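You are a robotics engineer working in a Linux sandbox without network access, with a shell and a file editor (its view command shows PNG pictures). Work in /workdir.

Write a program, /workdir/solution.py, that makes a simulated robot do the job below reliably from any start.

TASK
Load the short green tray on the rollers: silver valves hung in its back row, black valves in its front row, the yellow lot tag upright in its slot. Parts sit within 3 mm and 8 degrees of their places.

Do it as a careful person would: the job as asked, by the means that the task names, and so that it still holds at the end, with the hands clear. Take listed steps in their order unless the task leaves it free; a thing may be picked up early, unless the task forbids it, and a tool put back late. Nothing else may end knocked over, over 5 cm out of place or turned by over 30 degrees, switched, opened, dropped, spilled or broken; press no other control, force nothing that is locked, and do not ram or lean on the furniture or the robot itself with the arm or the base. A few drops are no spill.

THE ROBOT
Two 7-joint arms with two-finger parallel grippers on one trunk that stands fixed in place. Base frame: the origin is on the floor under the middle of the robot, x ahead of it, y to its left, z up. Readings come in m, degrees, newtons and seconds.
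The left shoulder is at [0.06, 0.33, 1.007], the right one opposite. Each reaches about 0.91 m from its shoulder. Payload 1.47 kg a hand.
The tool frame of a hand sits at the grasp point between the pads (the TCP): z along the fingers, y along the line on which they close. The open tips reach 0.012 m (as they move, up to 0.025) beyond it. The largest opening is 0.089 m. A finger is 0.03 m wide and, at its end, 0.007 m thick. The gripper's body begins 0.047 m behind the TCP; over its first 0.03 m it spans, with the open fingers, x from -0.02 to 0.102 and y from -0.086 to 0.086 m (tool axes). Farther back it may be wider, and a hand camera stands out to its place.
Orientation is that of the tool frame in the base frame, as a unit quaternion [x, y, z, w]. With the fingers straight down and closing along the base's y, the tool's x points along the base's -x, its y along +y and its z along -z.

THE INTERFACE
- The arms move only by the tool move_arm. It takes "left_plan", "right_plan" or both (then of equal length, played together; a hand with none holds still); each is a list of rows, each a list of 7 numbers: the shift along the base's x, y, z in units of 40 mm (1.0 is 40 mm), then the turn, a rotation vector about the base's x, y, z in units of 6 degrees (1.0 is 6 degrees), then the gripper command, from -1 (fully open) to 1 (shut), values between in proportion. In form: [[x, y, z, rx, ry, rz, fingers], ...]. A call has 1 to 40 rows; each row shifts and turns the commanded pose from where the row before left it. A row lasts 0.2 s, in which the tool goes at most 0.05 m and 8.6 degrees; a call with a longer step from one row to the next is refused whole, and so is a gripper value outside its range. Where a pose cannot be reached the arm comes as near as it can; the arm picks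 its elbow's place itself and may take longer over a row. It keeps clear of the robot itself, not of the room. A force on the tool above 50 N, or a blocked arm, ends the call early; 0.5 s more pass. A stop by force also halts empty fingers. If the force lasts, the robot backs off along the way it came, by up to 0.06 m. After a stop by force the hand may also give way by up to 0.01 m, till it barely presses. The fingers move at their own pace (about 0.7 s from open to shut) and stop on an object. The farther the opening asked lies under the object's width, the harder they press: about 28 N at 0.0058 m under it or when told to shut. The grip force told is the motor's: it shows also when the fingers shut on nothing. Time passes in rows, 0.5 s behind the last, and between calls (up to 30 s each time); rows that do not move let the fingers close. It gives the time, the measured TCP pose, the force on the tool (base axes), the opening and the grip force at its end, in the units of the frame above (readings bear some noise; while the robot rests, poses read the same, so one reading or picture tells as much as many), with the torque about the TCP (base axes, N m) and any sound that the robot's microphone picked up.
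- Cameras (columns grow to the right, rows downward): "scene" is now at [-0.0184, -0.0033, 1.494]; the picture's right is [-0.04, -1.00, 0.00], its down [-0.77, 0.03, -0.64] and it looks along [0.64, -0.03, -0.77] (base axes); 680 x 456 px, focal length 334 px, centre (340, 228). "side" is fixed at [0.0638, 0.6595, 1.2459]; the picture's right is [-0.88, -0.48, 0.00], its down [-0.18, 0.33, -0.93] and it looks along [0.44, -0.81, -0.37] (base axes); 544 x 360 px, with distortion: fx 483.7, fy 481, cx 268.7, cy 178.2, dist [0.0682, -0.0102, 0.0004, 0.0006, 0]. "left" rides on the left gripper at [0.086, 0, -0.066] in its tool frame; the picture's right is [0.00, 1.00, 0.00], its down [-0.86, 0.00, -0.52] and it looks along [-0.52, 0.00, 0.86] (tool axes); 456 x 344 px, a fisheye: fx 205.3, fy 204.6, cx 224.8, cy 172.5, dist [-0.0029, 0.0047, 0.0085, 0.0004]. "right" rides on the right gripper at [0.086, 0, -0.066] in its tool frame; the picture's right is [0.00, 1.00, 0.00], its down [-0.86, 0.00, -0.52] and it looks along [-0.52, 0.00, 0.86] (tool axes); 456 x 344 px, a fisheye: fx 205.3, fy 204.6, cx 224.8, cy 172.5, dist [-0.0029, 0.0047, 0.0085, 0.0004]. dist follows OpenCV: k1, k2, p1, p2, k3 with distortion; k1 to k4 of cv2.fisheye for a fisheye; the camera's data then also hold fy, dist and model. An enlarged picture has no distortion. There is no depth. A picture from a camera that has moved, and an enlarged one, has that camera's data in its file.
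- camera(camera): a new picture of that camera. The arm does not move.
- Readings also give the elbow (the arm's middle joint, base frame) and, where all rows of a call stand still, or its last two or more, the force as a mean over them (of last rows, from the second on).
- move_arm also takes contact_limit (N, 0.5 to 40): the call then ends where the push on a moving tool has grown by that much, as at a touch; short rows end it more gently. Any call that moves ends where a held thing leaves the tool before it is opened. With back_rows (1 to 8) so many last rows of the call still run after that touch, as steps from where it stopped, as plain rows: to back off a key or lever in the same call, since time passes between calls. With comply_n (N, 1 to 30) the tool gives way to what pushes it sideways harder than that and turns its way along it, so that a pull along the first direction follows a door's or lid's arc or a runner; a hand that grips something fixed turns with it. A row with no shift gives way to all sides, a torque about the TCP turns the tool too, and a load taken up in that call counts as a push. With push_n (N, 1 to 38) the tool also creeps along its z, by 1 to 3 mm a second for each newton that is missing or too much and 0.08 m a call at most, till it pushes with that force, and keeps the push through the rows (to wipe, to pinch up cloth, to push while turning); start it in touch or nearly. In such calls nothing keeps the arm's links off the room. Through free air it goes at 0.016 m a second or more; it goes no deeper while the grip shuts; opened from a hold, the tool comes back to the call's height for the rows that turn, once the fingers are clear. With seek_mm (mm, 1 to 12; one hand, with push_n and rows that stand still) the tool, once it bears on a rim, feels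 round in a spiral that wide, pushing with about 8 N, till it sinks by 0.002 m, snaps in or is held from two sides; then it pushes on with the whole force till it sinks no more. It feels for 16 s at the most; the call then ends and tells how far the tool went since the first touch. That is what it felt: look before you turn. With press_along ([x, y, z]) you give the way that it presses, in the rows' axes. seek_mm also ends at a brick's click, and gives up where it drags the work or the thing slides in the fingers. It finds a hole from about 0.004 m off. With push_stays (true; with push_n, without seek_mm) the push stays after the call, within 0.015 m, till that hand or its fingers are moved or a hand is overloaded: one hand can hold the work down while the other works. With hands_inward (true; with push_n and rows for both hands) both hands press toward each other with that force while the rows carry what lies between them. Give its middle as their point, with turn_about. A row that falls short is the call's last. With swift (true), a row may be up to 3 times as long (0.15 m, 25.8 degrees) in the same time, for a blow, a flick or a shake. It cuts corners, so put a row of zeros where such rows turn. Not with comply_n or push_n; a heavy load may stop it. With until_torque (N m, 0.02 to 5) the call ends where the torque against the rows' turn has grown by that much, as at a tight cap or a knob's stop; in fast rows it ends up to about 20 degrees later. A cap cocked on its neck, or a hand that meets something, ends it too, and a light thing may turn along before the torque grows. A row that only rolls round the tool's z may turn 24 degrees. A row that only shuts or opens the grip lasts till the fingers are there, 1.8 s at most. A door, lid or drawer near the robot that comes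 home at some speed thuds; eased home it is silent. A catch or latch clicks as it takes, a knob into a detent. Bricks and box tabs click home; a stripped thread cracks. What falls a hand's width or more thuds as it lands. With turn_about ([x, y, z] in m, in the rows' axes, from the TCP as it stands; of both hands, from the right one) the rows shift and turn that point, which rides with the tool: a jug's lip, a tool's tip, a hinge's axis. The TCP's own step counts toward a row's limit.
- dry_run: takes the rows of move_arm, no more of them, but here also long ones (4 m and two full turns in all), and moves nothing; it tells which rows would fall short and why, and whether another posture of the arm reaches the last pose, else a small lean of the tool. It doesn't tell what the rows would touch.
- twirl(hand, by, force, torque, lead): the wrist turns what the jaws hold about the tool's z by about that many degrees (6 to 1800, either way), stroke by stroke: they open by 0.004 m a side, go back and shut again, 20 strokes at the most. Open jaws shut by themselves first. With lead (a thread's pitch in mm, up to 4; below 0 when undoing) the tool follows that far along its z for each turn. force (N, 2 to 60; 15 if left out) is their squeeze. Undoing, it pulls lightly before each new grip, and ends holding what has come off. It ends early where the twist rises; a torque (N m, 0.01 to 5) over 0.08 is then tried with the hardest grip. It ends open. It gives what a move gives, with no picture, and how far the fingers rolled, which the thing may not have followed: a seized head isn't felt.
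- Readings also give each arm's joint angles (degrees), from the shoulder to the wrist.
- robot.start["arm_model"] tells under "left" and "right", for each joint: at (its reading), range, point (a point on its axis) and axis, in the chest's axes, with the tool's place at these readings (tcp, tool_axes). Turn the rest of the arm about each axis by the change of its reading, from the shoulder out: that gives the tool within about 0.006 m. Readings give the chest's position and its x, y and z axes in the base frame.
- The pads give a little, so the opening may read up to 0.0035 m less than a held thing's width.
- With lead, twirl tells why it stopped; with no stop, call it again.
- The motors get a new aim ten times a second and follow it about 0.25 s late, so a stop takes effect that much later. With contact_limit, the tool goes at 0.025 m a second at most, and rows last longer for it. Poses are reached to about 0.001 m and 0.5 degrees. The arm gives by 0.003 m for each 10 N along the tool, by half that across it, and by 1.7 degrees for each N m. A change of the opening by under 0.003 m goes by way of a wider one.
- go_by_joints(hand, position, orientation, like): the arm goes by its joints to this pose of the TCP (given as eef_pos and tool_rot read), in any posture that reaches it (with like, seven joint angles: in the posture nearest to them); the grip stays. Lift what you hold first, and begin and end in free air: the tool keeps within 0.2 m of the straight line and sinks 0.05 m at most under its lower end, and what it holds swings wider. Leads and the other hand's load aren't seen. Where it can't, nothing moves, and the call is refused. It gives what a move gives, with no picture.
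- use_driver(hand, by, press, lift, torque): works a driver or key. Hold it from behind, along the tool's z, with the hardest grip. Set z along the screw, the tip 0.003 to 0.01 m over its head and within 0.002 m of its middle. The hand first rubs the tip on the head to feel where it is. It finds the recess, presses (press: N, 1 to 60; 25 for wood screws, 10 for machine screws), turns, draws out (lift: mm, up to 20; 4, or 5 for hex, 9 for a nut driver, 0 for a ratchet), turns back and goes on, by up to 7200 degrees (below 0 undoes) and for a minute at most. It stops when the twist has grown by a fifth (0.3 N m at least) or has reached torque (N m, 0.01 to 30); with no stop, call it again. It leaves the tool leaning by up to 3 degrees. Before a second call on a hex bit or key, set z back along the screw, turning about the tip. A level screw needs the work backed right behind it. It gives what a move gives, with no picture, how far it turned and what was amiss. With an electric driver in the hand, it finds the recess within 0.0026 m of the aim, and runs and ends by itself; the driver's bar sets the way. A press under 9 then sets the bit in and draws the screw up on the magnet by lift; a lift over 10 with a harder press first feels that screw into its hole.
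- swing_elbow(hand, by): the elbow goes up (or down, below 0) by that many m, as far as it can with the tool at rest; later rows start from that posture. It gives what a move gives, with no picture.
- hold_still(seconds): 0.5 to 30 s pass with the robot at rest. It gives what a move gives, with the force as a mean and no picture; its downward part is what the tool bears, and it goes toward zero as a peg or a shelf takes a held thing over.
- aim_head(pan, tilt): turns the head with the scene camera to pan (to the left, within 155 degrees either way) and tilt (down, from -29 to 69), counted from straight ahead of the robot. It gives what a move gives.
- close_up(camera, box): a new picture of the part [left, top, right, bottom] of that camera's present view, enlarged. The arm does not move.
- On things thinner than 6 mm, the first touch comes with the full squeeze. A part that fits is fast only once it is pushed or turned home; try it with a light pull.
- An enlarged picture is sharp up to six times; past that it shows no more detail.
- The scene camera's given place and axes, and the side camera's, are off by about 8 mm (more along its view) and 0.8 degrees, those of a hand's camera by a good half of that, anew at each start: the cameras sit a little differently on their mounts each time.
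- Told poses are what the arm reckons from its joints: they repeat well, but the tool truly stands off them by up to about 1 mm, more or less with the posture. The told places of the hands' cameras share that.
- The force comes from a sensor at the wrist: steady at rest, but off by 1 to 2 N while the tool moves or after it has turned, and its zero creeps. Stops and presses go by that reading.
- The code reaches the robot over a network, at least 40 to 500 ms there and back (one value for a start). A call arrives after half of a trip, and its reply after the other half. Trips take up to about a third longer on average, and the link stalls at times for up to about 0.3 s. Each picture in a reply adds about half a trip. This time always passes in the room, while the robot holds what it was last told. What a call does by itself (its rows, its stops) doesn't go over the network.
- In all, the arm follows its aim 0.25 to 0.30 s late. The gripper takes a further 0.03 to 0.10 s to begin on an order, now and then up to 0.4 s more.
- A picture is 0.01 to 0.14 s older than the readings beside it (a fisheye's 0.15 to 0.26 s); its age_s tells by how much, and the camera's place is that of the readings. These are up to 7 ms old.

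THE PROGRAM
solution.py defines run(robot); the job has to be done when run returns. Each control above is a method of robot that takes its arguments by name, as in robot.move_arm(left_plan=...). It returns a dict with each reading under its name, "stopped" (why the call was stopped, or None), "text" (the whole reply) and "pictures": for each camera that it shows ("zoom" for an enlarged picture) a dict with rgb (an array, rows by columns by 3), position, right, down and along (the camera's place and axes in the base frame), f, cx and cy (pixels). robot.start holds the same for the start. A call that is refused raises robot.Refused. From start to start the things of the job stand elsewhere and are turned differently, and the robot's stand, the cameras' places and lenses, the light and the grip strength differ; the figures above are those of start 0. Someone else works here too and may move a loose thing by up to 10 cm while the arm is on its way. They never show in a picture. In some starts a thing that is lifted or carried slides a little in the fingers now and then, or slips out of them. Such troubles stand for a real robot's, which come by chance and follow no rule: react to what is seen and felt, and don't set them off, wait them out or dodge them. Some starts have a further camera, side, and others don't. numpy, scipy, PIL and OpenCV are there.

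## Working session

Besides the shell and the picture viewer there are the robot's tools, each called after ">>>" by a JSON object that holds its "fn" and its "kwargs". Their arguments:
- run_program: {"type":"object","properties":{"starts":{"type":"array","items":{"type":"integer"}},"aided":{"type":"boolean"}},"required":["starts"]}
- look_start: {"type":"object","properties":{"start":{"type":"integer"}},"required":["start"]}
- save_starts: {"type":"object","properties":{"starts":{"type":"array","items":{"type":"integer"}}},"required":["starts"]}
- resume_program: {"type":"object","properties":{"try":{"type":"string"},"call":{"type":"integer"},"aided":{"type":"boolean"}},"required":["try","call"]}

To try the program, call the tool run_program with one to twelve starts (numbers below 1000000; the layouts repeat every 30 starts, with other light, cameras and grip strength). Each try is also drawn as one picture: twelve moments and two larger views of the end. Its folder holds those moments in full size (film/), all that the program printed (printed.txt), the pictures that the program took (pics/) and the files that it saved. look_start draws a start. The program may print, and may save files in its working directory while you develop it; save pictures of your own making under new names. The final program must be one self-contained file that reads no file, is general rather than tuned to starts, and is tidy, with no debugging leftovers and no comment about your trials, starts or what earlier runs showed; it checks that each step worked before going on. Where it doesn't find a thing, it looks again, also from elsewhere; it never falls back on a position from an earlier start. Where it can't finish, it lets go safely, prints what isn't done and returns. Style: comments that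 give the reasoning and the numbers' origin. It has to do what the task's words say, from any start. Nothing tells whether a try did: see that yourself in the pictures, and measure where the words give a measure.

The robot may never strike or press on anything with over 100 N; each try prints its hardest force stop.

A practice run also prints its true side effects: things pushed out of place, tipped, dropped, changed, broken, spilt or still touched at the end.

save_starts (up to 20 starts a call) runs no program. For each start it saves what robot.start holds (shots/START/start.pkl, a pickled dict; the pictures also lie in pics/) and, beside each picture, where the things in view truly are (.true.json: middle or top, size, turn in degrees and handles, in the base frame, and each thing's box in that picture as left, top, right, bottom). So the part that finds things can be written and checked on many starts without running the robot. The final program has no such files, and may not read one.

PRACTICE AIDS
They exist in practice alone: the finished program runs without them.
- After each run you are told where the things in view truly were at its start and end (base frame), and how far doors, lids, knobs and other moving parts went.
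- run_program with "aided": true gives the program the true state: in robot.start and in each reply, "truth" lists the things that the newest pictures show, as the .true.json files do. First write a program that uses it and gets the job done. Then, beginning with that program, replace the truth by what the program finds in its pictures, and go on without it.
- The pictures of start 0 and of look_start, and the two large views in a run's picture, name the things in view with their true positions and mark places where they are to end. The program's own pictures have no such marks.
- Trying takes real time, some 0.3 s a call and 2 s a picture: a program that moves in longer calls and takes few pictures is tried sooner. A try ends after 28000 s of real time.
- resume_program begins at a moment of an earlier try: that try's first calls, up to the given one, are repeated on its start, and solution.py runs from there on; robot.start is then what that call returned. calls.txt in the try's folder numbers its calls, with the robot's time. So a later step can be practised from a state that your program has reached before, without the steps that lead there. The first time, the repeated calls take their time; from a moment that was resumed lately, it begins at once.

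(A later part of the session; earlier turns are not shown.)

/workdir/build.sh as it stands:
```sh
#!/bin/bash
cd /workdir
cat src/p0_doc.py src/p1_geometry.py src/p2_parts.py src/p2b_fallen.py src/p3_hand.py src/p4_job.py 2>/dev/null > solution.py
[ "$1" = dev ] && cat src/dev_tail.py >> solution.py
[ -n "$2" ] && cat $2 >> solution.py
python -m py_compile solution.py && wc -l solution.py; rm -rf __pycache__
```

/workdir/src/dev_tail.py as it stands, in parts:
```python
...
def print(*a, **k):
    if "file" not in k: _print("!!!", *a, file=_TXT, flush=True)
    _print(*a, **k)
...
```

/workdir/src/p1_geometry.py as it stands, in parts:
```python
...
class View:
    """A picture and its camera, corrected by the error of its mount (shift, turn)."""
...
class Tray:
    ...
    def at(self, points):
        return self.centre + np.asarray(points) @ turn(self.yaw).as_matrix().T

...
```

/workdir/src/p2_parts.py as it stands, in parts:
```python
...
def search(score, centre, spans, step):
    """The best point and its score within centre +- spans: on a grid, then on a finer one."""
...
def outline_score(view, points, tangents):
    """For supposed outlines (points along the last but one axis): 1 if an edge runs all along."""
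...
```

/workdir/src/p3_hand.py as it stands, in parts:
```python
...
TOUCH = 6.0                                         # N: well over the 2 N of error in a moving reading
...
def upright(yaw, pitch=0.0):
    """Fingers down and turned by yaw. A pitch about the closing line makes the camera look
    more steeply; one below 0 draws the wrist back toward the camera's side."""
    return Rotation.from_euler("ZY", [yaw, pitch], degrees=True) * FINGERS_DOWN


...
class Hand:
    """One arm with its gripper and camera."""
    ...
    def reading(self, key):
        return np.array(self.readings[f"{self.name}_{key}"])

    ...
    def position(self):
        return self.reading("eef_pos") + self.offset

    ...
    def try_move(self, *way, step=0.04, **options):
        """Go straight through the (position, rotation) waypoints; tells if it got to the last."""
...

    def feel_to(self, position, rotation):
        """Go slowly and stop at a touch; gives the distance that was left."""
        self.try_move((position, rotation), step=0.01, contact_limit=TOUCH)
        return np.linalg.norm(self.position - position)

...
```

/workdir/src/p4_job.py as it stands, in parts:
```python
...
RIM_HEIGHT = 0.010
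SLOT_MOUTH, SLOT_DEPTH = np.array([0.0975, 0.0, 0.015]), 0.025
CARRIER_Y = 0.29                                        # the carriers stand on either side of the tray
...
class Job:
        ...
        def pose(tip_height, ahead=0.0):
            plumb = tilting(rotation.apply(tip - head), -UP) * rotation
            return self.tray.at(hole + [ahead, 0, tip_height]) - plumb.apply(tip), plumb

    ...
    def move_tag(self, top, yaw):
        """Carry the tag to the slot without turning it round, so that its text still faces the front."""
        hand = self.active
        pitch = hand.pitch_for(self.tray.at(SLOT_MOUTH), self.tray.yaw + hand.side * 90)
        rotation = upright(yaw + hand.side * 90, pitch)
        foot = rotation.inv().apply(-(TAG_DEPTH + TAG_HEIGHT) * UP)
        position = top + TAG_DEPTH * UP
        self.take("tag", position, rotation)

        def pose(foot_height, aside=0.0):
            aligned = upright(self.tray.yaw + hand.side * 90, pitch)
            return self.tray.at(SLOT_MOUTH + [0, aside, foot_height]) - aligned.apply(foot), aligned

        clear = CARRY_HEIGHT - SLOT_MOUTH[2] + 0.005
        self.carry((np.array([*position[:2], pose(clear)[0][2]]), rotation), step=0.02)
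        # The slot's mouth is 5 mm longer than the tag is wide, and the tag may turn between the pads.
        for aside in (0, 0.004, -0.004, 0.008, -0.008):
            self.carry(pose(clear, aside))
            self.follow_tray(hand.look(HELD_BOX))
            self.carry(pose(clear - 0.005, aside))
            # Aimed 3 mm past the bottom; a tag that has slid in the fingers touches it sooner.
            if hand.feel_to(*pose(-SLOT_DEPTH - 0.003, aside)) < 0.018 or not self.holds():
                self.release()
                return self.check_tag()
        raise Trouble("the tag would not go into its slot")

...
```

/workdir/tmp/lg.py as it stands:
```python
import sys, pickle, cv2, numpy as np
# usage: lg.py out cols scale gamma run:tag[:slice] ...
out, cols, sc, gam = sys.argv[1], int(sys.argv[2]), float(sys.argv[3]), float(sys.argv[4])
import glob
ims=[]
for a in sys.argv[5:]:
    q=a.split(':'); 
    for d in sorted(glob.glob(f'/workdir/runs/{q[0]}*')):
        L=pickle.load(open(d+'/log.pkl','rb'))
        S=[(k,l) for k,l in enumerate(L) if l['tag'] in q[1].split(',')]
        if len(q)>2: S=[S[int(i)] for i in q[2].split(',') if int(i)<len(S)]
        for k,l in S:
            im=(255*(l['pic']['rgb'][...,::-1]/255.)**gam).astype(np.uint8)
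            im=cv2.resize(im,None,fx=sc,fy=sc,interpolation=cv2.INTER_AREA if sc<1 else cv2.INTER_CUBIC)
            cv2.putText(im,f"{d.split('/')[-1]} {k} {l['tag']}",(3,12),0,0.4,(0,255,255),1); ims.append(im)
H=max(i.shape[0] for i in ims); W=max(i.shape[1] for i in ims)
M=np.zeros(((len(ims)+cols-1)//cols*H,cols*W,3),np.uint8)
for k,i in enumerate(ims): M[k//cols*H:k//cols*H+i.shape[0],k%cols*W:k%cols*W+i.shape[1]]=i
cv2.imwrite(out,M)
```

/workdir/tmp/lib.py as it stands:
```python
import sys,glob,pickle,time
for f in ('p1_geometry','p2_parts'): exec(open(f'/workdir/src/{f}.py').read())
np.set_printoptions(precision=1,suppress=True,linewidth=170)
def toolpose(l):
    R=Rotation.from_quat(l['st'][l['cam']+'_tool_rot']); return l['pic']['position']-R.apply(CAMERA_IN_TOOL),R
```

```bash
cd /workdir && sed -n '296,332p' runs/008_start11/dev.txt | cut -c1-200; sed -n '305,332p' runs/008_start30/dev.txt | cut -c1-200
```

```text
   > shifted_tray [1.9, -0.5, 0.0]
   > fit_head black [0.7, 0.2, 0.0] 0.82
208 hand_for/use/park move l 319.4 [0.3601 0.2458 1.1505] [35  0  0] F [-0.2, -0.1, -0.2] gap 0.0333 j [  36  -30  -14  114   -7   96 -122] ez 1.2859 
209 load_tag/sight_tag move r 321.3 [ 0.4444 -0.4811  0.9405] [-90   5  -1] F [0.9, 1.0, -1.3] gap 0.022 j [  -8   -8  -15  129    3   61 -114] ez 1.304 
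210 load_tag/sight_tag close_up right log 54
   > fit_tag ([451.2, -427.0, 853.9], [7.0, -4.8, 0.0], 0.5)
211 load_tag/sight_tag move r 323.2 [ 0.451  -0.4873  0.941 ] [-89   5   0] F [0.4, 1.0, -1.5] gap 0.022 j [  -8   -6  -16  128    4   60 -116] ez 1.3041 
212 load_tag/sight_tag close_up right log 55
   > fit_tag ([451.0, -426.8, 853.9], [-0.2, 0.2, 0.0], 0.5)
213 load_tag/move_tag/take move r 326.8 [ 0.4504 -0.426   0.8915] [-90   0   0] F [1.0, 0.9, -1.2] gap 0.022 j [  -4   -7   -9  138   -2   49 -103] ez 1.304 ('yel', [-1, -1, 69], 0) 
214 move_tag/take/feel_to move r 329.0 [ 0.4506 -0.4265  0.8576] [-90   0   0] F [-0.1, 0.1, 0.1] gap 0.022 j [  -4   -3  -10  140   -1   43 -104] ez 1.302 ('yel', [0, -1, 36], 0) 
215 move_tag/take/grip move r 330.1 [ 0.4506 -0.4265  0.8577] [-90   0   0] F [-0.2, 0.3, 0.3] gap 0.004 j [  -4   -3  -10  140   -1   43 -104] ez 1.302 ('yel', [0, -1, 36], 0) 
216 load_tag/move_tag/carry move r 332.3 [ 0.4504 -0.4269  0.9816] [-89   0   0] F [-0.2, -0.4, -0.5] gap 0.004 j [  -4  -14   -9  128   -2   65 -103] ez 1.304 ('yel', [0, 0, 35], 0) 
217 load_tag/move_tag/carry move r 335.1 [ 0.4764 -0.1327  0.9812] [-90   0   0] F [-0.3, -0.1, -0.2] gap 0.004 j [ 12  -2  13 117   0  65 -66] ez 1.302 ('yel', [0, 1, 35], 0) 
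218 load_tag/move_tag close_up right log 56
   > shifted_tray [1.3, 0.5, 0.0]
219 load_tag/move_tag/carry move r 336.2 [ 0.4778 -0.1318  0.9773] [-90   0   0] F [-0.2, -0.1, -0.1] gap 0.004 j [ 12  -2  13 117   0  65 -65] ez 1.301 ('yel', [0, 0, 35], 0) 
220 load_tag/move_tag/feel_to move r 337.9 [ 0.4784 -0.132   0.9591] [-90   0   0] F [-0.1, -0.6, 0.1] gap 0.004 j [ 12  -1  13 119   0  62 -65] ez 1.2999 ('yel', [-1, 0, 35], 0) STOP stopped in row 3
221 load_tag/move_tag/carry move r 338.9 [ 0.4773 -0.1278  0.9812] [-90   0   0] F [0.1, 0.0, -0.2] gap 0.004 j [ 12  -2  13 117   0  65 -64] ez 1.302 ('yel', [0, 0, 35], 0) 
222 load_tag/move_tag close_up right log 57
   > shifted_tray [0.0, -0.1, 0.0]
223 load_tag/move_tag/carry move r 340.0 [ 0.4785 -0.1282  0.9773] [-90   0   0] F [0.1, 0.1, 0.0] gap 0.004 j [ 12  -1  13 116   0  65 -65] ez 1.301 ('yel', [-1, 1, 35], 0) 
224 load_tag/move_tag/feel_to move r 341.6 [ 0.478  -0.1282  0.9625] [-90   0   0] F [0.4, 0.0, 0.4] gap 0.004 j [ 12  -1  13 118   0  62 -65] ez 1.3009 ('yel', [0, 0, 34], 0) STOP stopped in row 3 (r
225 load_tag/move_tag/carry move r 342.6 [ 0.4773 -0.1362  0.9813] [-90   0   0] F [0.2, -0.1, -0.4] gap 0.004 j [ 12  -2  13 117   0  65 -66] ez 1.302 ('yel', [0, 1, 34], 0) 
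226 load_tag/move_tag close_up right log 58
   > shifted_tray [0.3, -0.1, 0.0]
227 load_tag/move_tag/carry move r 343.8 [ 0.4783 -0.1363  0.9775] [-90   0   0] F [0.0, 0.1, -0.2] gap 0.004 j [ 12  -2  13 118   1  64 -66] ez 1.302 ('yel', [-1, 0, 36], 1) 
228 load_tag/move_tag/feel_to move r 346.3 [ 0.478  -0.1364  0.9373] [-90   0   0] F [-0.9, 0.0, 0.8] gap 0.004 j [ 12   0  13 122   0  58 -65] ez 1.3001 ('yel', [-1, 0, 35], 0) STOP stopped in row 6 
229 move_tag/release/grip move r 347.2 [ 0.478  -0.1364  0.9373] [-90   0   0] F [0.1, 0.0, 0.0] gap 0.0127 j [ 12   0  13 122   0  58 -65] ez 1.3001 ('yel', [-1, 0, 35], 0) 
230 move_tag/release/rise_to move r 348.4 [ 0.4781 -0.1371  0.9821] [-90   0   0] F [0.0, -0.1, 0.3] gap 0.0127 j [ 12  -2  13 117   1  66 -66] ez 1.3018 ('yel', [0, 0, 80], 0) 
231 move_tag/check_tag/sight_tag move r 349.6 [ 0.4786 -0.1921  1.0215] [-90   5   0] F [-0.3, 0.4, 0.3] gap 0.022 j [  8  -8   7 117   6  70 -77] ez 1.304 
232 move_tag/check_tag/sight_tag close_up right log 59
   > fit_tag ([478.4, -136.1, 933.9], [-0.2, -3.3, 0.0], 0.2)
233 inspect move r 353.8 [ 0.3865 -0.2272  1.0119] [-10   0   0] F [-0.7, -0.6, 1.2] gap 0.0887 j [  18  -26   -1  135    0   72 -152] ez 1.2931 
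234 inspect camera right log 60
235 inspect move r 355.4 [ 0.3849 -0.1179  1.0133] [-10   0   0] F [-0.6, -0.6, 0.9] gap 0.0887 j [  24  -18    8  127    3   70 -139] ez 1.3021 
236 inspect camera right log 61
213 load_tag/move_tag/take move r 356.6 [ 0.6007 -0.3766  0.8923] [-90   1   0] F [-1.2, -0.5, 0.2] gap 0.0218 j [ -1  18  -4 106   3  56 -98] ez 1.2691 ('yel', [-1, -1, 70], 0) 
214 move_tag/take/feel_to move r 358.9 [ 0.6002 -0.376   0.8572] [-90   1   0] F [-0.1, -0.2, 0.0] gap 0.0218 j [ -2  21  -4 109   3  51 -97] ez 1.2621 ('yel', [-1, 0, 35], 0) 
215 move_tag/take/grip move r 360.2 [ 0.6002 -0.376   0.8574] [-90   1   0] F [0.0, -0.1, 0.0] gap 0.0041 j [ -2  21  -4 109   3  51 -97] ez 1.2621 ('yel', [-1, 0, 35], 0) 
216 load_tag/move_tag/carry move r 362.5 [ 0.6007 -0.3762  0.9831] [-90   1   0] F [-0.2, -0.1, -0.3] gap 0.0041 j [ -2  14  -4  97   2  69 -96] ez 1.2802 ('yel', [0, 0, 35], 0) 
217 load_tag/move_tag/carry move r 365.4 [ 0.627  -0.0872  0.9821] [-90   1   0] F [0.0, -0.1, -0.4] gap 0.0041 j [ 18  29   6  75  -2  76 -66] ez 1.237 ('yel', [0, 0, 35], 0) 
218 load_tag/move_tag close_up right log 56
   > shifted_tray [1.2, -0.7, 0.0]
219 load_tag/move_tag/carry move r 366.9 [ 0.6294 -0.0875  0.977 ] [-90   1   0] F [0.1, 0.1, -0.2] gap 0.0041 j [ 18  30   6  75  -2  75 -66] ez 1.2349 ('yel', [0, 0, 35], 0) 
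220 load_tag/move_tag/feel_to move r 368.9 [ 0.6288 -0.0869  0.9574] [-90   1   0] F [-0.5, 0.0, -0.6] gap 0.0041 j [ 18  30   6  78  -3  72 -66] ez 1.2339 ('yel', [-1, 0, 35], 1) STOP stopped in row 
221 load_tag/move_tag/carry move r 370.0 [ 0.629  -0.0843  0.9839] [-90   1   0] F [0.0, 0.0, -0.1] gap 0.0041 j [ 18  30   7  74  -2  76 -66] ez 1.2361 ('yel', [-1, 0, 35], 0) 
222 load_tag/move_tag close_up right log 57
   > shifted_tray [0.2, 1.2, 0.0]
223 load_tag/move_tag/carry move r 371.5 [ 0.6293 -0.0821  0.9771] [-90   1   0] F [0.0, 0.0, -0.1] gap 0.0041 j [ 18  30   7  74  -3  75 -65] ez 1.2341 ('yel', [0, 0, 35], 0) 
224 load_tag/move_tag/feel_to move r 373.3 [ 0.6292 -0.0816  0.9622] [-90   1   0] F [-0.1, 0.0, 0.6] gap 0.0041 j [ 18  30   7  77  -2  72 -65] ez 1.234 ('yel', [0, 0, 35], 0) STOP stopped in row 4 (
225 load_tag/move_tag/carry move r 374.4 [ 0.6297 -0.0908  0.9825] [-90   1   0] F [-0.1, -0.1, -0.2] gap 0.0041 j [ 18  30   7  75  -3  76 -66] ez 1.2358 ('yel', [0, 0, 35], 0) 
226 load_tag/move_tag close_up right log 58
   > shifted_tray [-0.0, 1.0, 0.0]
227 load_tag/move_tag/carry move r 375.9 [ 0.6284 -0.0896  0.9776] [-90   1   0] F [-0.1, -0.1, -0.1] gap 0.0041 j [ 18  29   7  76  -2  74 -66] ez 1.237 ('yel', [0, 0, 36], 0) 
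228 load_tag/move_tag/feel_to move r 378.5 [ 0.6285 -0.0889  0.9373] [-90   1   0] F [-1.6, -0.4, 4.4] gap 0.0041 j [ 17  30   7  81  -3  69 -66] ez 1.2341 ('yel', [0, 0, 35], 0) 
229 move_tag/release/grip move r 380.3 [ 0.6285 -0.0889  0.9373] [-90   1   0] F [0.3, 0.1, -0.1] gap 0.0129 j [ 17  30   7  81  -3  69 -66] ez 1.2341 ('yel', [0, 0, 35], 0) 
230 move_tag/release/rise_to move r 381.6 [ 0.6294 -0.0892  0.9793] [-90   1   0] F [0.0, 0.2, 0.1] gap 0.0129 j [ 17  30   7  75  -3  75 -66] ez 1.2359 ('yel', [0, -1, 77], 0) 
231 move_tag/release/rise_to move r 382.8 [ 0.6285 -0.0889  0.9824] [-90   1   0] F [-0.2, 0.1, 0.0] gap 0.0129 j [ 17  29   7  75  -3  76 -66] ez 1.2371 ('yel', [-1, 0, 80], 0) 
232 move_tag/check_tag/sight_tag move r 384.1 [ 0.629  -0.1458  1.0213] [-90   5   0] F [-0.1, -0.1, 0.0] gap 0.0218 j [ 11  24   7  77   2  78 -73] ez 1.254 
233 move_tag/check_tag/sight_tag close_up right log 59
   > fit_tag ([628.7, -88.2, 934.7], [-0.8, -2.8, 0.0], 0.2)
234 inspect move r 388.3 [ 0.5365 -0.1806  1.0142] [-9  0  0] F [0.4, 0.8, 0.0] gap 0.0888 j [   3    4   15  104   -1   72 -152] ez 1.2949 
235 inspect camera right log 60
236 inspect move r 390.2 [ 0.5362 -0.0696  1.0133] [-10   0   0] F [0.6, 0.5, -0.1] gap 0.0888 j [  11   14   20   93   -5   74 -138] ez 1.2799 
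```

```bash
cd /workdir && cat > tmp/trayerr.py <<'EOF'
import pickle,sys,glob
exec(open('tmp/lib.py').read())
for run in sorted(glob.glob('runs/'+sys.argv[1]+'*')):
    L=pickle.load(open(run+'/log.pkl','rb'))
    out=[]
    for k,e in enumerate(L[:-1]):
        if e['tag'] in('hang_valve','move_tag'):
            t=[t for t in e['truth'] or [] if t['name']=='short green tray']
            if t: out.append(e['cam'][0]+e['tag'][0]+'%.1f/%.1f'%tuple(1000*(L[k+1]['tray'][0]-t[0]['centre']+[0.0075,0,0])[:2]))
    print(run[5:],*out)
EOF
python tmp/trayerr.py 008
```

```text
008_start1 lh0.2/0.0 lh0.8/0.6 lh1.0/0.4 rh0.5/0.7 rh0.2/0.3 rh0.4/0.1 rh0.5/0.7 rh0.7/0.8 rh0.5/1.0 lh0.9/0.2 lh1.3/0.3 lh1.6/0.3 rm1.5/0.0
008_start11 lh-2.3/0.5 lh-1.5/1.0 lh-0.8/0.1 rh-0.3/0.7 rh-0.5/0.5 rh0.0/0.1 rh-0.3/0.4 rh-0.1/0.4 rh-0.1/0.4 lh-1.5/1.0 lh-1.6/1.6 lh-1.9/1.1 rm1.3/1.0 rm1.3/0.9 rm1.6/0.8
008_start2 lh-1.0/0.1 lh-1.1/0.0 lh-1.3/0.0 rh-1.1/-0.0 rh-0.8/-0.2 rh-0.7/0.0 rh-0.2/1.4 rh-1.1/0.4 rh0.3/0.9 lh-1.0/1.2 lh-1.0/0.9 lh-1.2/0.6 rm-0.7/-0.5
008_start30 lh1.2/-0.1 lh0.9/-0.4 lh1.0/-0.0 rh-0.1/-0.5 rh-0.1/0.4 rh0.3/-0.1 rh-0.5/-0.1 rh0.4/-0.2 rh0.4/-0.4 lh1.3/1.0 lh0.9/0.8 lh1.0/0.6 rm2.3/0.1 rm1.5/0.3 rm1.5/0.3
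008_start31 lh-1.1/-0.1 lh0.6/-1.1 lh-1.1/0.0 rh0.2/0.3 rh0.1/0.5 rh-0.2/-0.2 rh0.6/-0.0 rh0.6/0.7 rh0.5/0.1 lh0.5/-0.1 lh0.4/-0.3 lh0.5/-0.1 rm1.6/0.4
008_start4 lh0.8/0.0 lh1.3/-0.4 lh0.9/-0.3 rh0.7/-0.1 rh0.7/0.4 rh0.6/0.5 rh0.9/0.3 rh1.3/1.0 rh1.5/0.8 lh0.5/-0.6 lh1.6/0.9 lh1.5/1.0 rm2.2/-0.5
008_start5 lh-0.5/-0.5 lh0.4/-0.9 lh0.1/-0.9 rh0.5/-0.9 rh-0.1/-1.2 rh0.7/-0.7 rh-1.2/-1.0 rh-1.0/-0.7 rh-0.1/-1.0 lh-0.4/-0.3 lh-0.3/-0.3 lh-0.8/-0.5 rm1.2/-1.1
008_start6 lh0.5/0.1 lh-0.0/0.0 lh1.2/0.2 rh0.4/0.4 rh0.1/0.5 rh0.1/0.2 rh0.6/-0.4 rh0.9/0.4 rh0.6/0.5 lh0.2/-0.0 lh1.3/-0.4 lh1.0/-0.1 rm1.0/-0.1
008_start8 lh-0.3/0.5 lh-0.2/0.5 lh-0.2/0.5 rh-0.2/0.2 rh-0.4/0.1 rh-0.6/0.2 rh-1.2/-0.5 rh-0.7/0.3 rh-0.7/0.9 lh-1.0/1.3 lh-0.3/0.3 lh-0.4/-0.2 rm-0.8/0.6
008_start9 lh-0.4/0.1 lh0.5/0.6 lh0.3/0.2 rh0.3/0.3 rh0.4/0.2 rh0.2/-0.4 rh-0.3/-0.2 rh0.1/-0.1 rh0.2/-0.0 lh0.4/-0.0 lh0.4/0.2 lh-0.1/0.1 rm0.7/0.4
```

```bash
cd /workdir && python tmp/lg.py tmp/a.png 3 0.8 0.7 008_start11:move_tag:0 008_start30:move_tag:0 008_start4:move_tag:0 008_start11:sight_tag:1,2 008_start30:sight_tag:2 && python -c "
from PIL import Image; print(Image.open('/workdir/tmp/a.png').size)"; sed -n 217,221p runs/008_start11/calls.txt | cut -c1-200
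```

```text
(1095, 730)
217 335.1 s move_arm
218 335.1 s close_up
219 336.2 s move_arm
220 337.9 s move_arm
221 338.9 s move_arm
```

View /workdir/tmp/a.png

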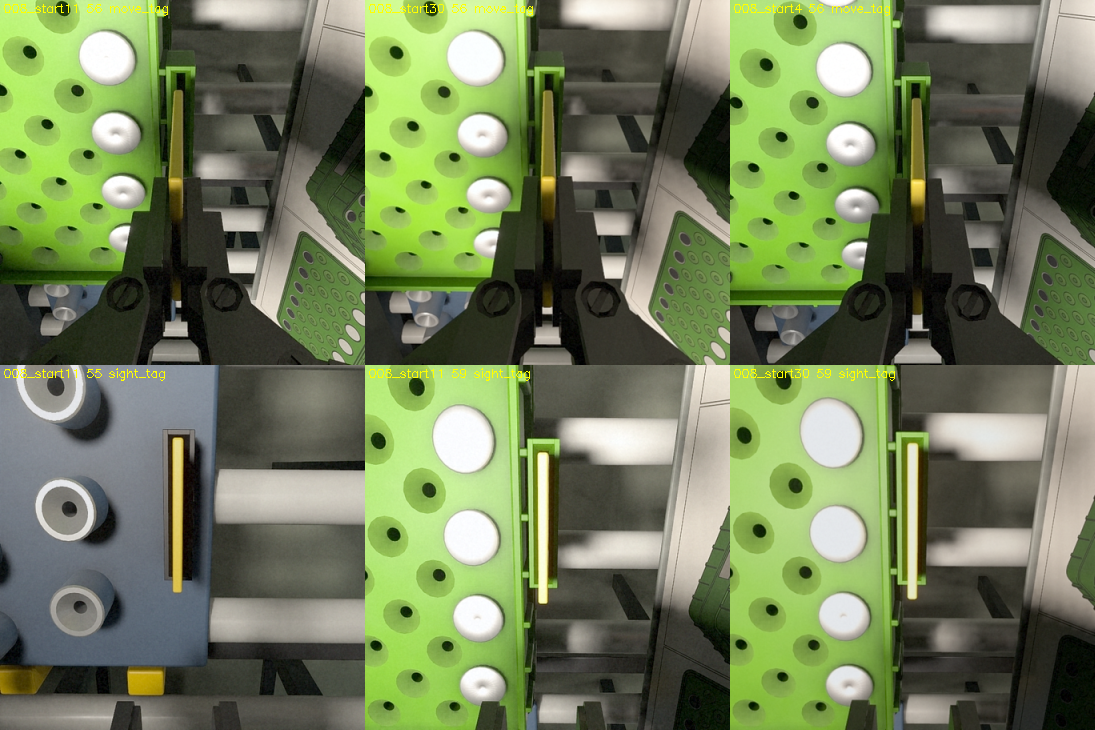

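```bash
cd /workdir && cat > tmp/exp_tag.py <<'EOF'

def run(robot):
    h = Hand(robot, "right"); h.fingers = 1.0
    def truth(name):
        r = robot.camera(camera="right")
        return [np.array(t["centre"]) for t in r["truth"] if t["name"] == name][0]
    rot = upright(-90); z0 = h.position[2]
    for mode, dx, dy in [("plain",0,0),("plain",1.5,0),("plain",-1.5,0),("plain",3,0),("plain",-3,0),("comply",3,0),("comply",-3,0),("plain",0,2),("plain",0,-2),("plain",0,3.5),("plain",0,-3.5)]:
        tray, tag = truth("short green tray"), truth("yellow lot tag")
        p = h.position + np.array([*(tray + [0.090 + dx/1000, dy/1000, 0] - tag)[:2], 0]); p[2] = 0.968
        h.try_move((p, rot)); tag = truth("yellow lot tag")
        out = []
        if mode == "plain":
            for z in (0.962, 0.958, 0.954, 0.948, 0.940):
                ok = h.try_move((np.array([*p[:2], z]), rot), step=0.004, contact_limit=18)
                out.append((round(1000*h.position[2]), h.reading("contact_force").tolist()))
                if h.readings["stopped"]: break
        else:
            h.try_move((np.array([*p[:2], 0.940]), rot), step=0.004, contact_limit=12, comply_n=2)
            out.append((np.round(1000*(h.position-p),1), h.reading("contact_force").tolist(), h.readings["stopped"]))
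        print(mode, dx, dy, "pre", np.round(1000*(tag - tray - [0.09,0,0]),1)[:2], out, "tray moved", np.round(1000*(truth("short green tray") - tray),1)[:2])
        h.try_move((np.array([*h.position[:2], z0]), h.rotation), step=0.01)
EOF
./build.sh nodev tmp/exp_tag.py
```

```text
996 solution.py
```

>>> {"fn": "resume_program", "kwargs": {"try": "008_start11", "call": 218, "aided": true}}

```text
start 11: the program ran to its end; ended at 426 s after 114 calls; force stops 0; side effects: first tag is still touched; picture: runs/009_start11/film.png
truly, at the start (base frame, m): silver inlet valve middle [0.332, 0.227, 0.834], turned -180.0 degrees; black exhaust valve middle [0.332, 0.175, 0.834], turned -180.0 degrees; black exhaust valve middle [0.332, 0.123, 0.834], turned -180.0 degrees; silver inlet valve middle [0.332, 0.071, 0.834], turned -180.0 degrees; silver inlet valve middle [0.397, 0.149, 0.834], turned -180.0 degrees; black exhaust valve middle [0.397, 0.097, 0.834], turned -180.0 degrees; black exhaust valve middle [0.332, -0.349, 0.834], turned -180.0 degrees; silver inlet valve middle [0.332, -0.401, 0.834], turned -180.0 degrees; silver inlet valve middle [0.332, -0.453, 0.834], turned -180.0 degrees; black exhaust valve middle [0.397, -0.375, 0.834], turned -180.0 degrees; black exhaust valve middle [0.397, -0.427, 0.834], turned -180.0 degrees; silver inlet valve middle [0.397, -0.479, 0.834], turned -180.0 degrees; yellow lot tag middle [0.45, -0.425, 0.822], turned -90.0 degrees; red reject valve middle [0.332, -0.505, 0.834], turned -180.0 degrees; short green tray middle [0.388, -0.137, 0.835], turned -90.0 degrees; leaflet middle [0.649, -0.151, 0.989], turned -90.0 degrees
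truly, at the end (base frame, m): silver inlet valve middle [0.434, -0.102, 0.837], turned 147.0 degrees; black exhaust valve middle [0.317, -0.125, 0.835], turned 164.0 degrees; black exhaust valve middle [0.317, -0.079, 0.835], turned 169.0 degrees; silver inlet valve middle [0.434, -0.008, 0.837], turned 164.0 degrees; silver inlet valve middle [0.433, -0.055, 0.837], turned 161.0 degrees; black exhaust valve middle [0.316, -0.031, 0.835], turned 170.0 degrees; black exhaust valve middle [0.317, -0.267, 0.835], turned -124.0 degrees; silver inlet valve middle [0.434, -0.243, 0.837], turned -124.0 degrees; silver inlet valve middle [0.434, -0.196, 0.837], turned -100.0 degrees; black exhaust valve middle [0.317, -0.22, 0.835], turned -124.0 degrees; black exhaust valve middle [0.317, -0.172, 0.835], turned -117.0 degrees; silver inlet valve middle [0.434, -0.148, 0.837], turned -100.0 degrees; yellow lot tag middle [0.473, -0.142, 0.966], turned -90.0 degrees; short green tray middle [0.383, -0.137, 0.835], turned -90.0 degrees; leaflet middle [0.649, -0.151, 0.989], turned -90.0 degrees; seventh track roller middle [0.457, -0.178, 0.76], turned to -1.1 degrees (shut 0.0, open 360.0)
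truly, parts that move: eighth track roller turns from 0 (shut) to 360 (open) degrees: -0 at the start, -0.4 to 11.7 on the way, -0.3 at the end; ninth track roller turns from 0 (shut) to 360 (open) degrees: -0 at the start, -0.4 to 10.6 on the way, 10.5 at the end; tenth track roller turns from 0 (shut) to 360 (open) degrees: -0 at the start, -3.3 to -0 on the way, -3.3 at the end; seventh track roller turns from 0 (shut) to 360 (open) degrees: -0 at the start, -2 to 10.6 on the way, -1.1 at the end; sixth track roller turns from 0 (shut) to 360 (open) degrees: -0 at the start, -0 to 10.1 on the way, 10.1 at the end; fifth track roller turns from 0 (shut) to 360 (open) degrees: -0 at the start, -1.4 to -0 on the way, -1.4 at the end; fourth track roller turns from 0 (shut) to 360 (open) degrees: -0 at the start, -5.6 to -0 on the way, -5.6 at the end; third track roller turns from 0 (shut) to 360 (open) degrees: -0 at the start, -5.6 to -0 on the way, -5.6 at the end
plain 0 0 pre [-0.  0.] [(962, [-0.1, -0.1, 0.1]), (958, [0.4, 0.2, -0.4]), (954, [1.7, -0.5, -0.2]), (948, [1.0, 0.2, -0.2]), (939, [1.7, 0.0, -0.7])] tray moved [0. 0.]
plain 1.5 0 pre [1. 0.] [(962, [-0.1, 0.1, -0.1]), (957, [-1.5, -0.1, -0.5]), (955, [-3.2, -0.3, 0.6]), (948, [-3.4, -0.2, 0.7]), (940, [-0.9, -0.3, -0.3])] tray moved [ 1. -1.]
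plain -1.5 0 pre [-2.  1.] [(962, [0.1, -0.1, -0.3]), (958, [1.7, 0.0, 0.3]), (955, [2.8, 0.2, 0.7]), (947, [3.5, -0.1, 0.2]), (940, [2.9, -0.1, 0.7])] tray moved [-1.  0.]
plain 3 0 pre [3. 0.] [(963, [-0.1, 0.1, 1.8]), (963, [-1.2, -0.1, 9.9]), (963, [-4.5, -3.0, 23.9]), (953, [-1.3, -0.8, 29.7]), (941, [2.5, 0.2, 30.4])] tray moved [ 0. -1.]
plain -3 0 pre [-3.  0.] [(962, [0.1, -0.2, -0.2]), (958, [0.1, 0.2, -0.3]), (954, [0.0, -0.1, -0.1]), (947, [0.0, 0.1, -0.2]), (941, [0.6, -0.4, 0.5])] tray moved [0. 0.]
comply 3 0 pre [ 2. -1.] [(array([  1. ,   0.3, -26.4]), [-0.4, -0.1, 2.9], None)] tray moved [0. 0.]
comply -3 0 pre [-3.  0.] [(array([ -0.3,  -0.9, -26.2]), [-0.4, -0.3, 3.3], None)] tray moved [0. 0.]
plain 0 2 pre [-0.  2.] [(962, [0.0, 0.0, -0.2]), (959, [0.1, 0.1, -0.2]), (953, [0.1, -0.1, 0.0]), (948, [-0.1, 0.1, -0.3]), (940, [0.0, -0.1, -0.1])] tray moved [0. 0.]
plain 0 -2 pre [ 1. -2.] [(962, [-0.1, -0.1, -0.2]), (958, [-0.2, 0.1, -0.1]), (954, [0.0, 0.1, -0.2]), (948, [0.1, 0.0, -0.1]), (940, [0.2, 0.1, -0.1])] tray moved [0. 0.]
plain 0 3.5 pre [-0.  4.] [(962, [-0.1, 0.1, -0.2]), (959, [0.1, 0.0, -0.2]), (954, [-0.1, -0.1, -0.4]), (947, [0.1, 0.2, -0.3]), (941, [-0.1, 0.0, 2.9])] tray moved [0. 0.]
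plain 0 -3.5 pre [ 1. -3.] [(962, [0.1, -0.1, -0.2]), (958, [0.1, 0.2, -0.2]), (954, [0.0, -0.3, 0.0]), (948, [0.3, 0.1, -0.4]), (942, [-0.5, -0.3, 2.7])] tray moved [0. 1.]
```

```bash
cd /workdir && cat > tmp/tagedge.py <<'EOF'
import pickle,sys,glob
exec(open('tmp/lib.py').read())
rows=[]
for run in sorted(glob.glob('runs/00[678]*')):
    L=pickle.load(open(run+'/log.pkl','rb'))
    for k,e in enumerate(L[:-1]):
        if e['tag']=='move_tag':
            v=View(e['pic'],e['mounts'][e['cam']]); p,R=toolpose(e)
            T={t['name']:np.array(t['centre']) for t in e['truth']}
            # near edge of the tag: tool x=+0.03, z from 0.02 to 0.066
            def score(ys):
                pts=np.zeros((len(ys),30,3)); pts[...,0]=0.03; pts[...,2]=np.linspace(0.03,0.064,30); pts[...,1]=ys
                out=0
                for s in(-1,1): out=out+outline_score(v,p+R.apply((pts+[0,s*0.002,0]).reshape(-1,3)).reshape(pts.shape),R.apply([0,0,1]))
                return out/2
            y,f=search(score,[0],[0.004],0.0004)
            seen=p+R.apply([0.03,y[0],0.05])
            tr=L[k+1]['tray'][0]
            if 'short green tray' in T:
                err=1000*(tr[0]+0.0075-T['short green tray'][0])
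                tagerr=1000*((p+R.apply([0,0,0.035]))[0]-T['yellow lot tag'][0])
                dx=1000*(seen[0]-(p+R.apply([0.03,0,0.05]))[0])
                print(run[5:],'tray err %.1f  tcp-tag %.1f  -> miss %.1f | seen dx %.1f fit %.2f -> miss %.1f'%(err,tagerr,err-tagerr,dx,f,err-tagerr-dx)); rows.append((err-tagerr,err-tagerr-dx))
print(np.mean(rows,0),np.std(rows,0))
EOF
python tmp/tagedge.py
```

```text
006_start0 tray err -0.6  tcp-tag -0.4  -> miss -0.1 | seen dx 0.5 fit 0.98 -> miss -0.6
006_start3 tray err 2.2  tcp-tag 0.5  -> miss 1.7 | seen dx 0.9 fit 0.95 -> miss 0.8
006_start7 tray err 1.3  tcp-tag -0.1  -> miss 1.4 | seen dx 0.6 fit 0.96 -> miss 0.8
007_start0 tray err -0.1  tcp-tag -1.0  -> miss 0.9 | seen dx 0.1 fit 0.97 -> miss 0.8
007_start3 tray err 1.5  tcp-tag 0.7  -> miss 0.7 | seen dx 0.5 fit 0.96 -> miss 0.2
007_start7 tray err 2.3  tcp-tag 0.5  -> miss 1.8 | seen dx 1.2 fit 0.97 -> miss 0.6
008_start1 tray err 1.5  tcp-tag 0.6  -> miss 1.0 | seen dx -0.1 fit 0.91 -> miss 1.1
008_start11 tray err 1.3  tcp-tag -0.0  -> miss 1.3 | seen dx -0.3 fit 0.98 -> miss 1.6
008_start11 tray err 1.3  tcp-tag 0.3  -> miss 1.0 | seen dx -0.2 fit 0.98 -> miss 1.2
008_start11 tray err 1.6  tcp-tag -0.0  -> miss 1.7 | seen dx -0.1 fit 0.98 -> miss 1.8
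008_start2 tray err -0.7  tcp-tag -0.6  -> miss -0.2 | seen dx 0.0 fit 0.97 -> miss -0.2
008_start30 tray err 2.3  tcp-tag 0.3  -> miss 2.0 | seen dx 0.7 fit 0.98 -> miss 1.3
008_start30 tray err 1.5  tcp-tag 0.4  -> miss 1.1 | seen dx 0.6 fit 0.98 -> miss 0.5
008_start30 tray err 1.5  tcp-tag 1.0  -> miss 0.5 | seen dx 0.6 fit 0.98 -> miss -0.1
008_start31 tray err 1.6  tcp-tag 0.0  -> miss 1.5 | seen dx 0.1 fit 0.98 -> miss 1.4
008_start4 tray err 2.2  tcp-tag 0.9  -> miss 1.2 | seen dx 0.1 fit 0.90 -> miss 1.1
008_start5 tray err 1.2  tcp-tag 0.6  -> miss 0.6 | seen dx -0.1 fit 0.96 -> miss 0.7
008_start6 tray err 1.0  tcp-tag -0.6  -> miss 1.6 | seen dx 1.1 fit 0.98 -> miss 0.5
008_start8 tray err -0.8  tcp-tag -1.2  -> miss 0.4 | seen dx 0.1 fit 0.97 -> miss 0.3
008_start9 tray err 0.7  tcp-tag 0.0  -> miss 0.7 | seen dx -0.3 fit 0.98 -> miss 1.0
[1.  0.7] [0.6 0.6]
```

```bash
cd /workdir && python - <<'EOF'
p='src/p4_job.py'; s=open(p).read()
s=s.replace("np.array([0.0975, 0.0, 0.015])","np.array([0.0968, 0.0, 0.015])")
s=s.replace('''        def pose(foot_height, aside=0.0):
            aligned = upright(self.tray.yaw + hand.side * 90, pitch)
            return self.tray.at(SLOT_MOUTH + [0, aside, foot_height]) - aligned.apply(foot), aligned
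''','''        def pose(foot_height, aside=(0, 0)):
            aligned = upright(self.tray.yaw + hand.side * 90, pitch)
            return self.tray.at(SLOT_MOUTH + [*aside, foot_height]) - aligned.apply(foot), aligned
''')
s=s.replace('''        # The slot's mouth is 5 mm longer than the tag is wide, and the tag may turn between the pads.
        for aside in (0, 0.004, -0.004, 0.008, -0.008):
''','''        # The slot's funnel leads the tag in from 2 mm off either way, with up to 7 N.
        for aside in 0.001 * np.array([(0, 0), (-2, 0), (2, 0), (0, 4), (0, -4), (0, 8), (0, -8)]):
''')
s=s.replace("hand.feel_to(*pose(-SLOT_DEPTH - 0.003, aside))","hand.feel_to(*pose(-SLOT_DEPTH - 0.003, aside), limit=10)")
open(p,'w').write(s)
p='src/p3_hand.py'; s=open(p).read()
s=s.replace("def feel_to(self, position, rotation):","def feel_to(self, position, rotation, limit=TOUCH):").replace("contact_limit=TOUCH)","contact_limit=limit)")
open(p,'w').write(s)
EOF
./build.sh dev
```

```text
1069 solution.py
```

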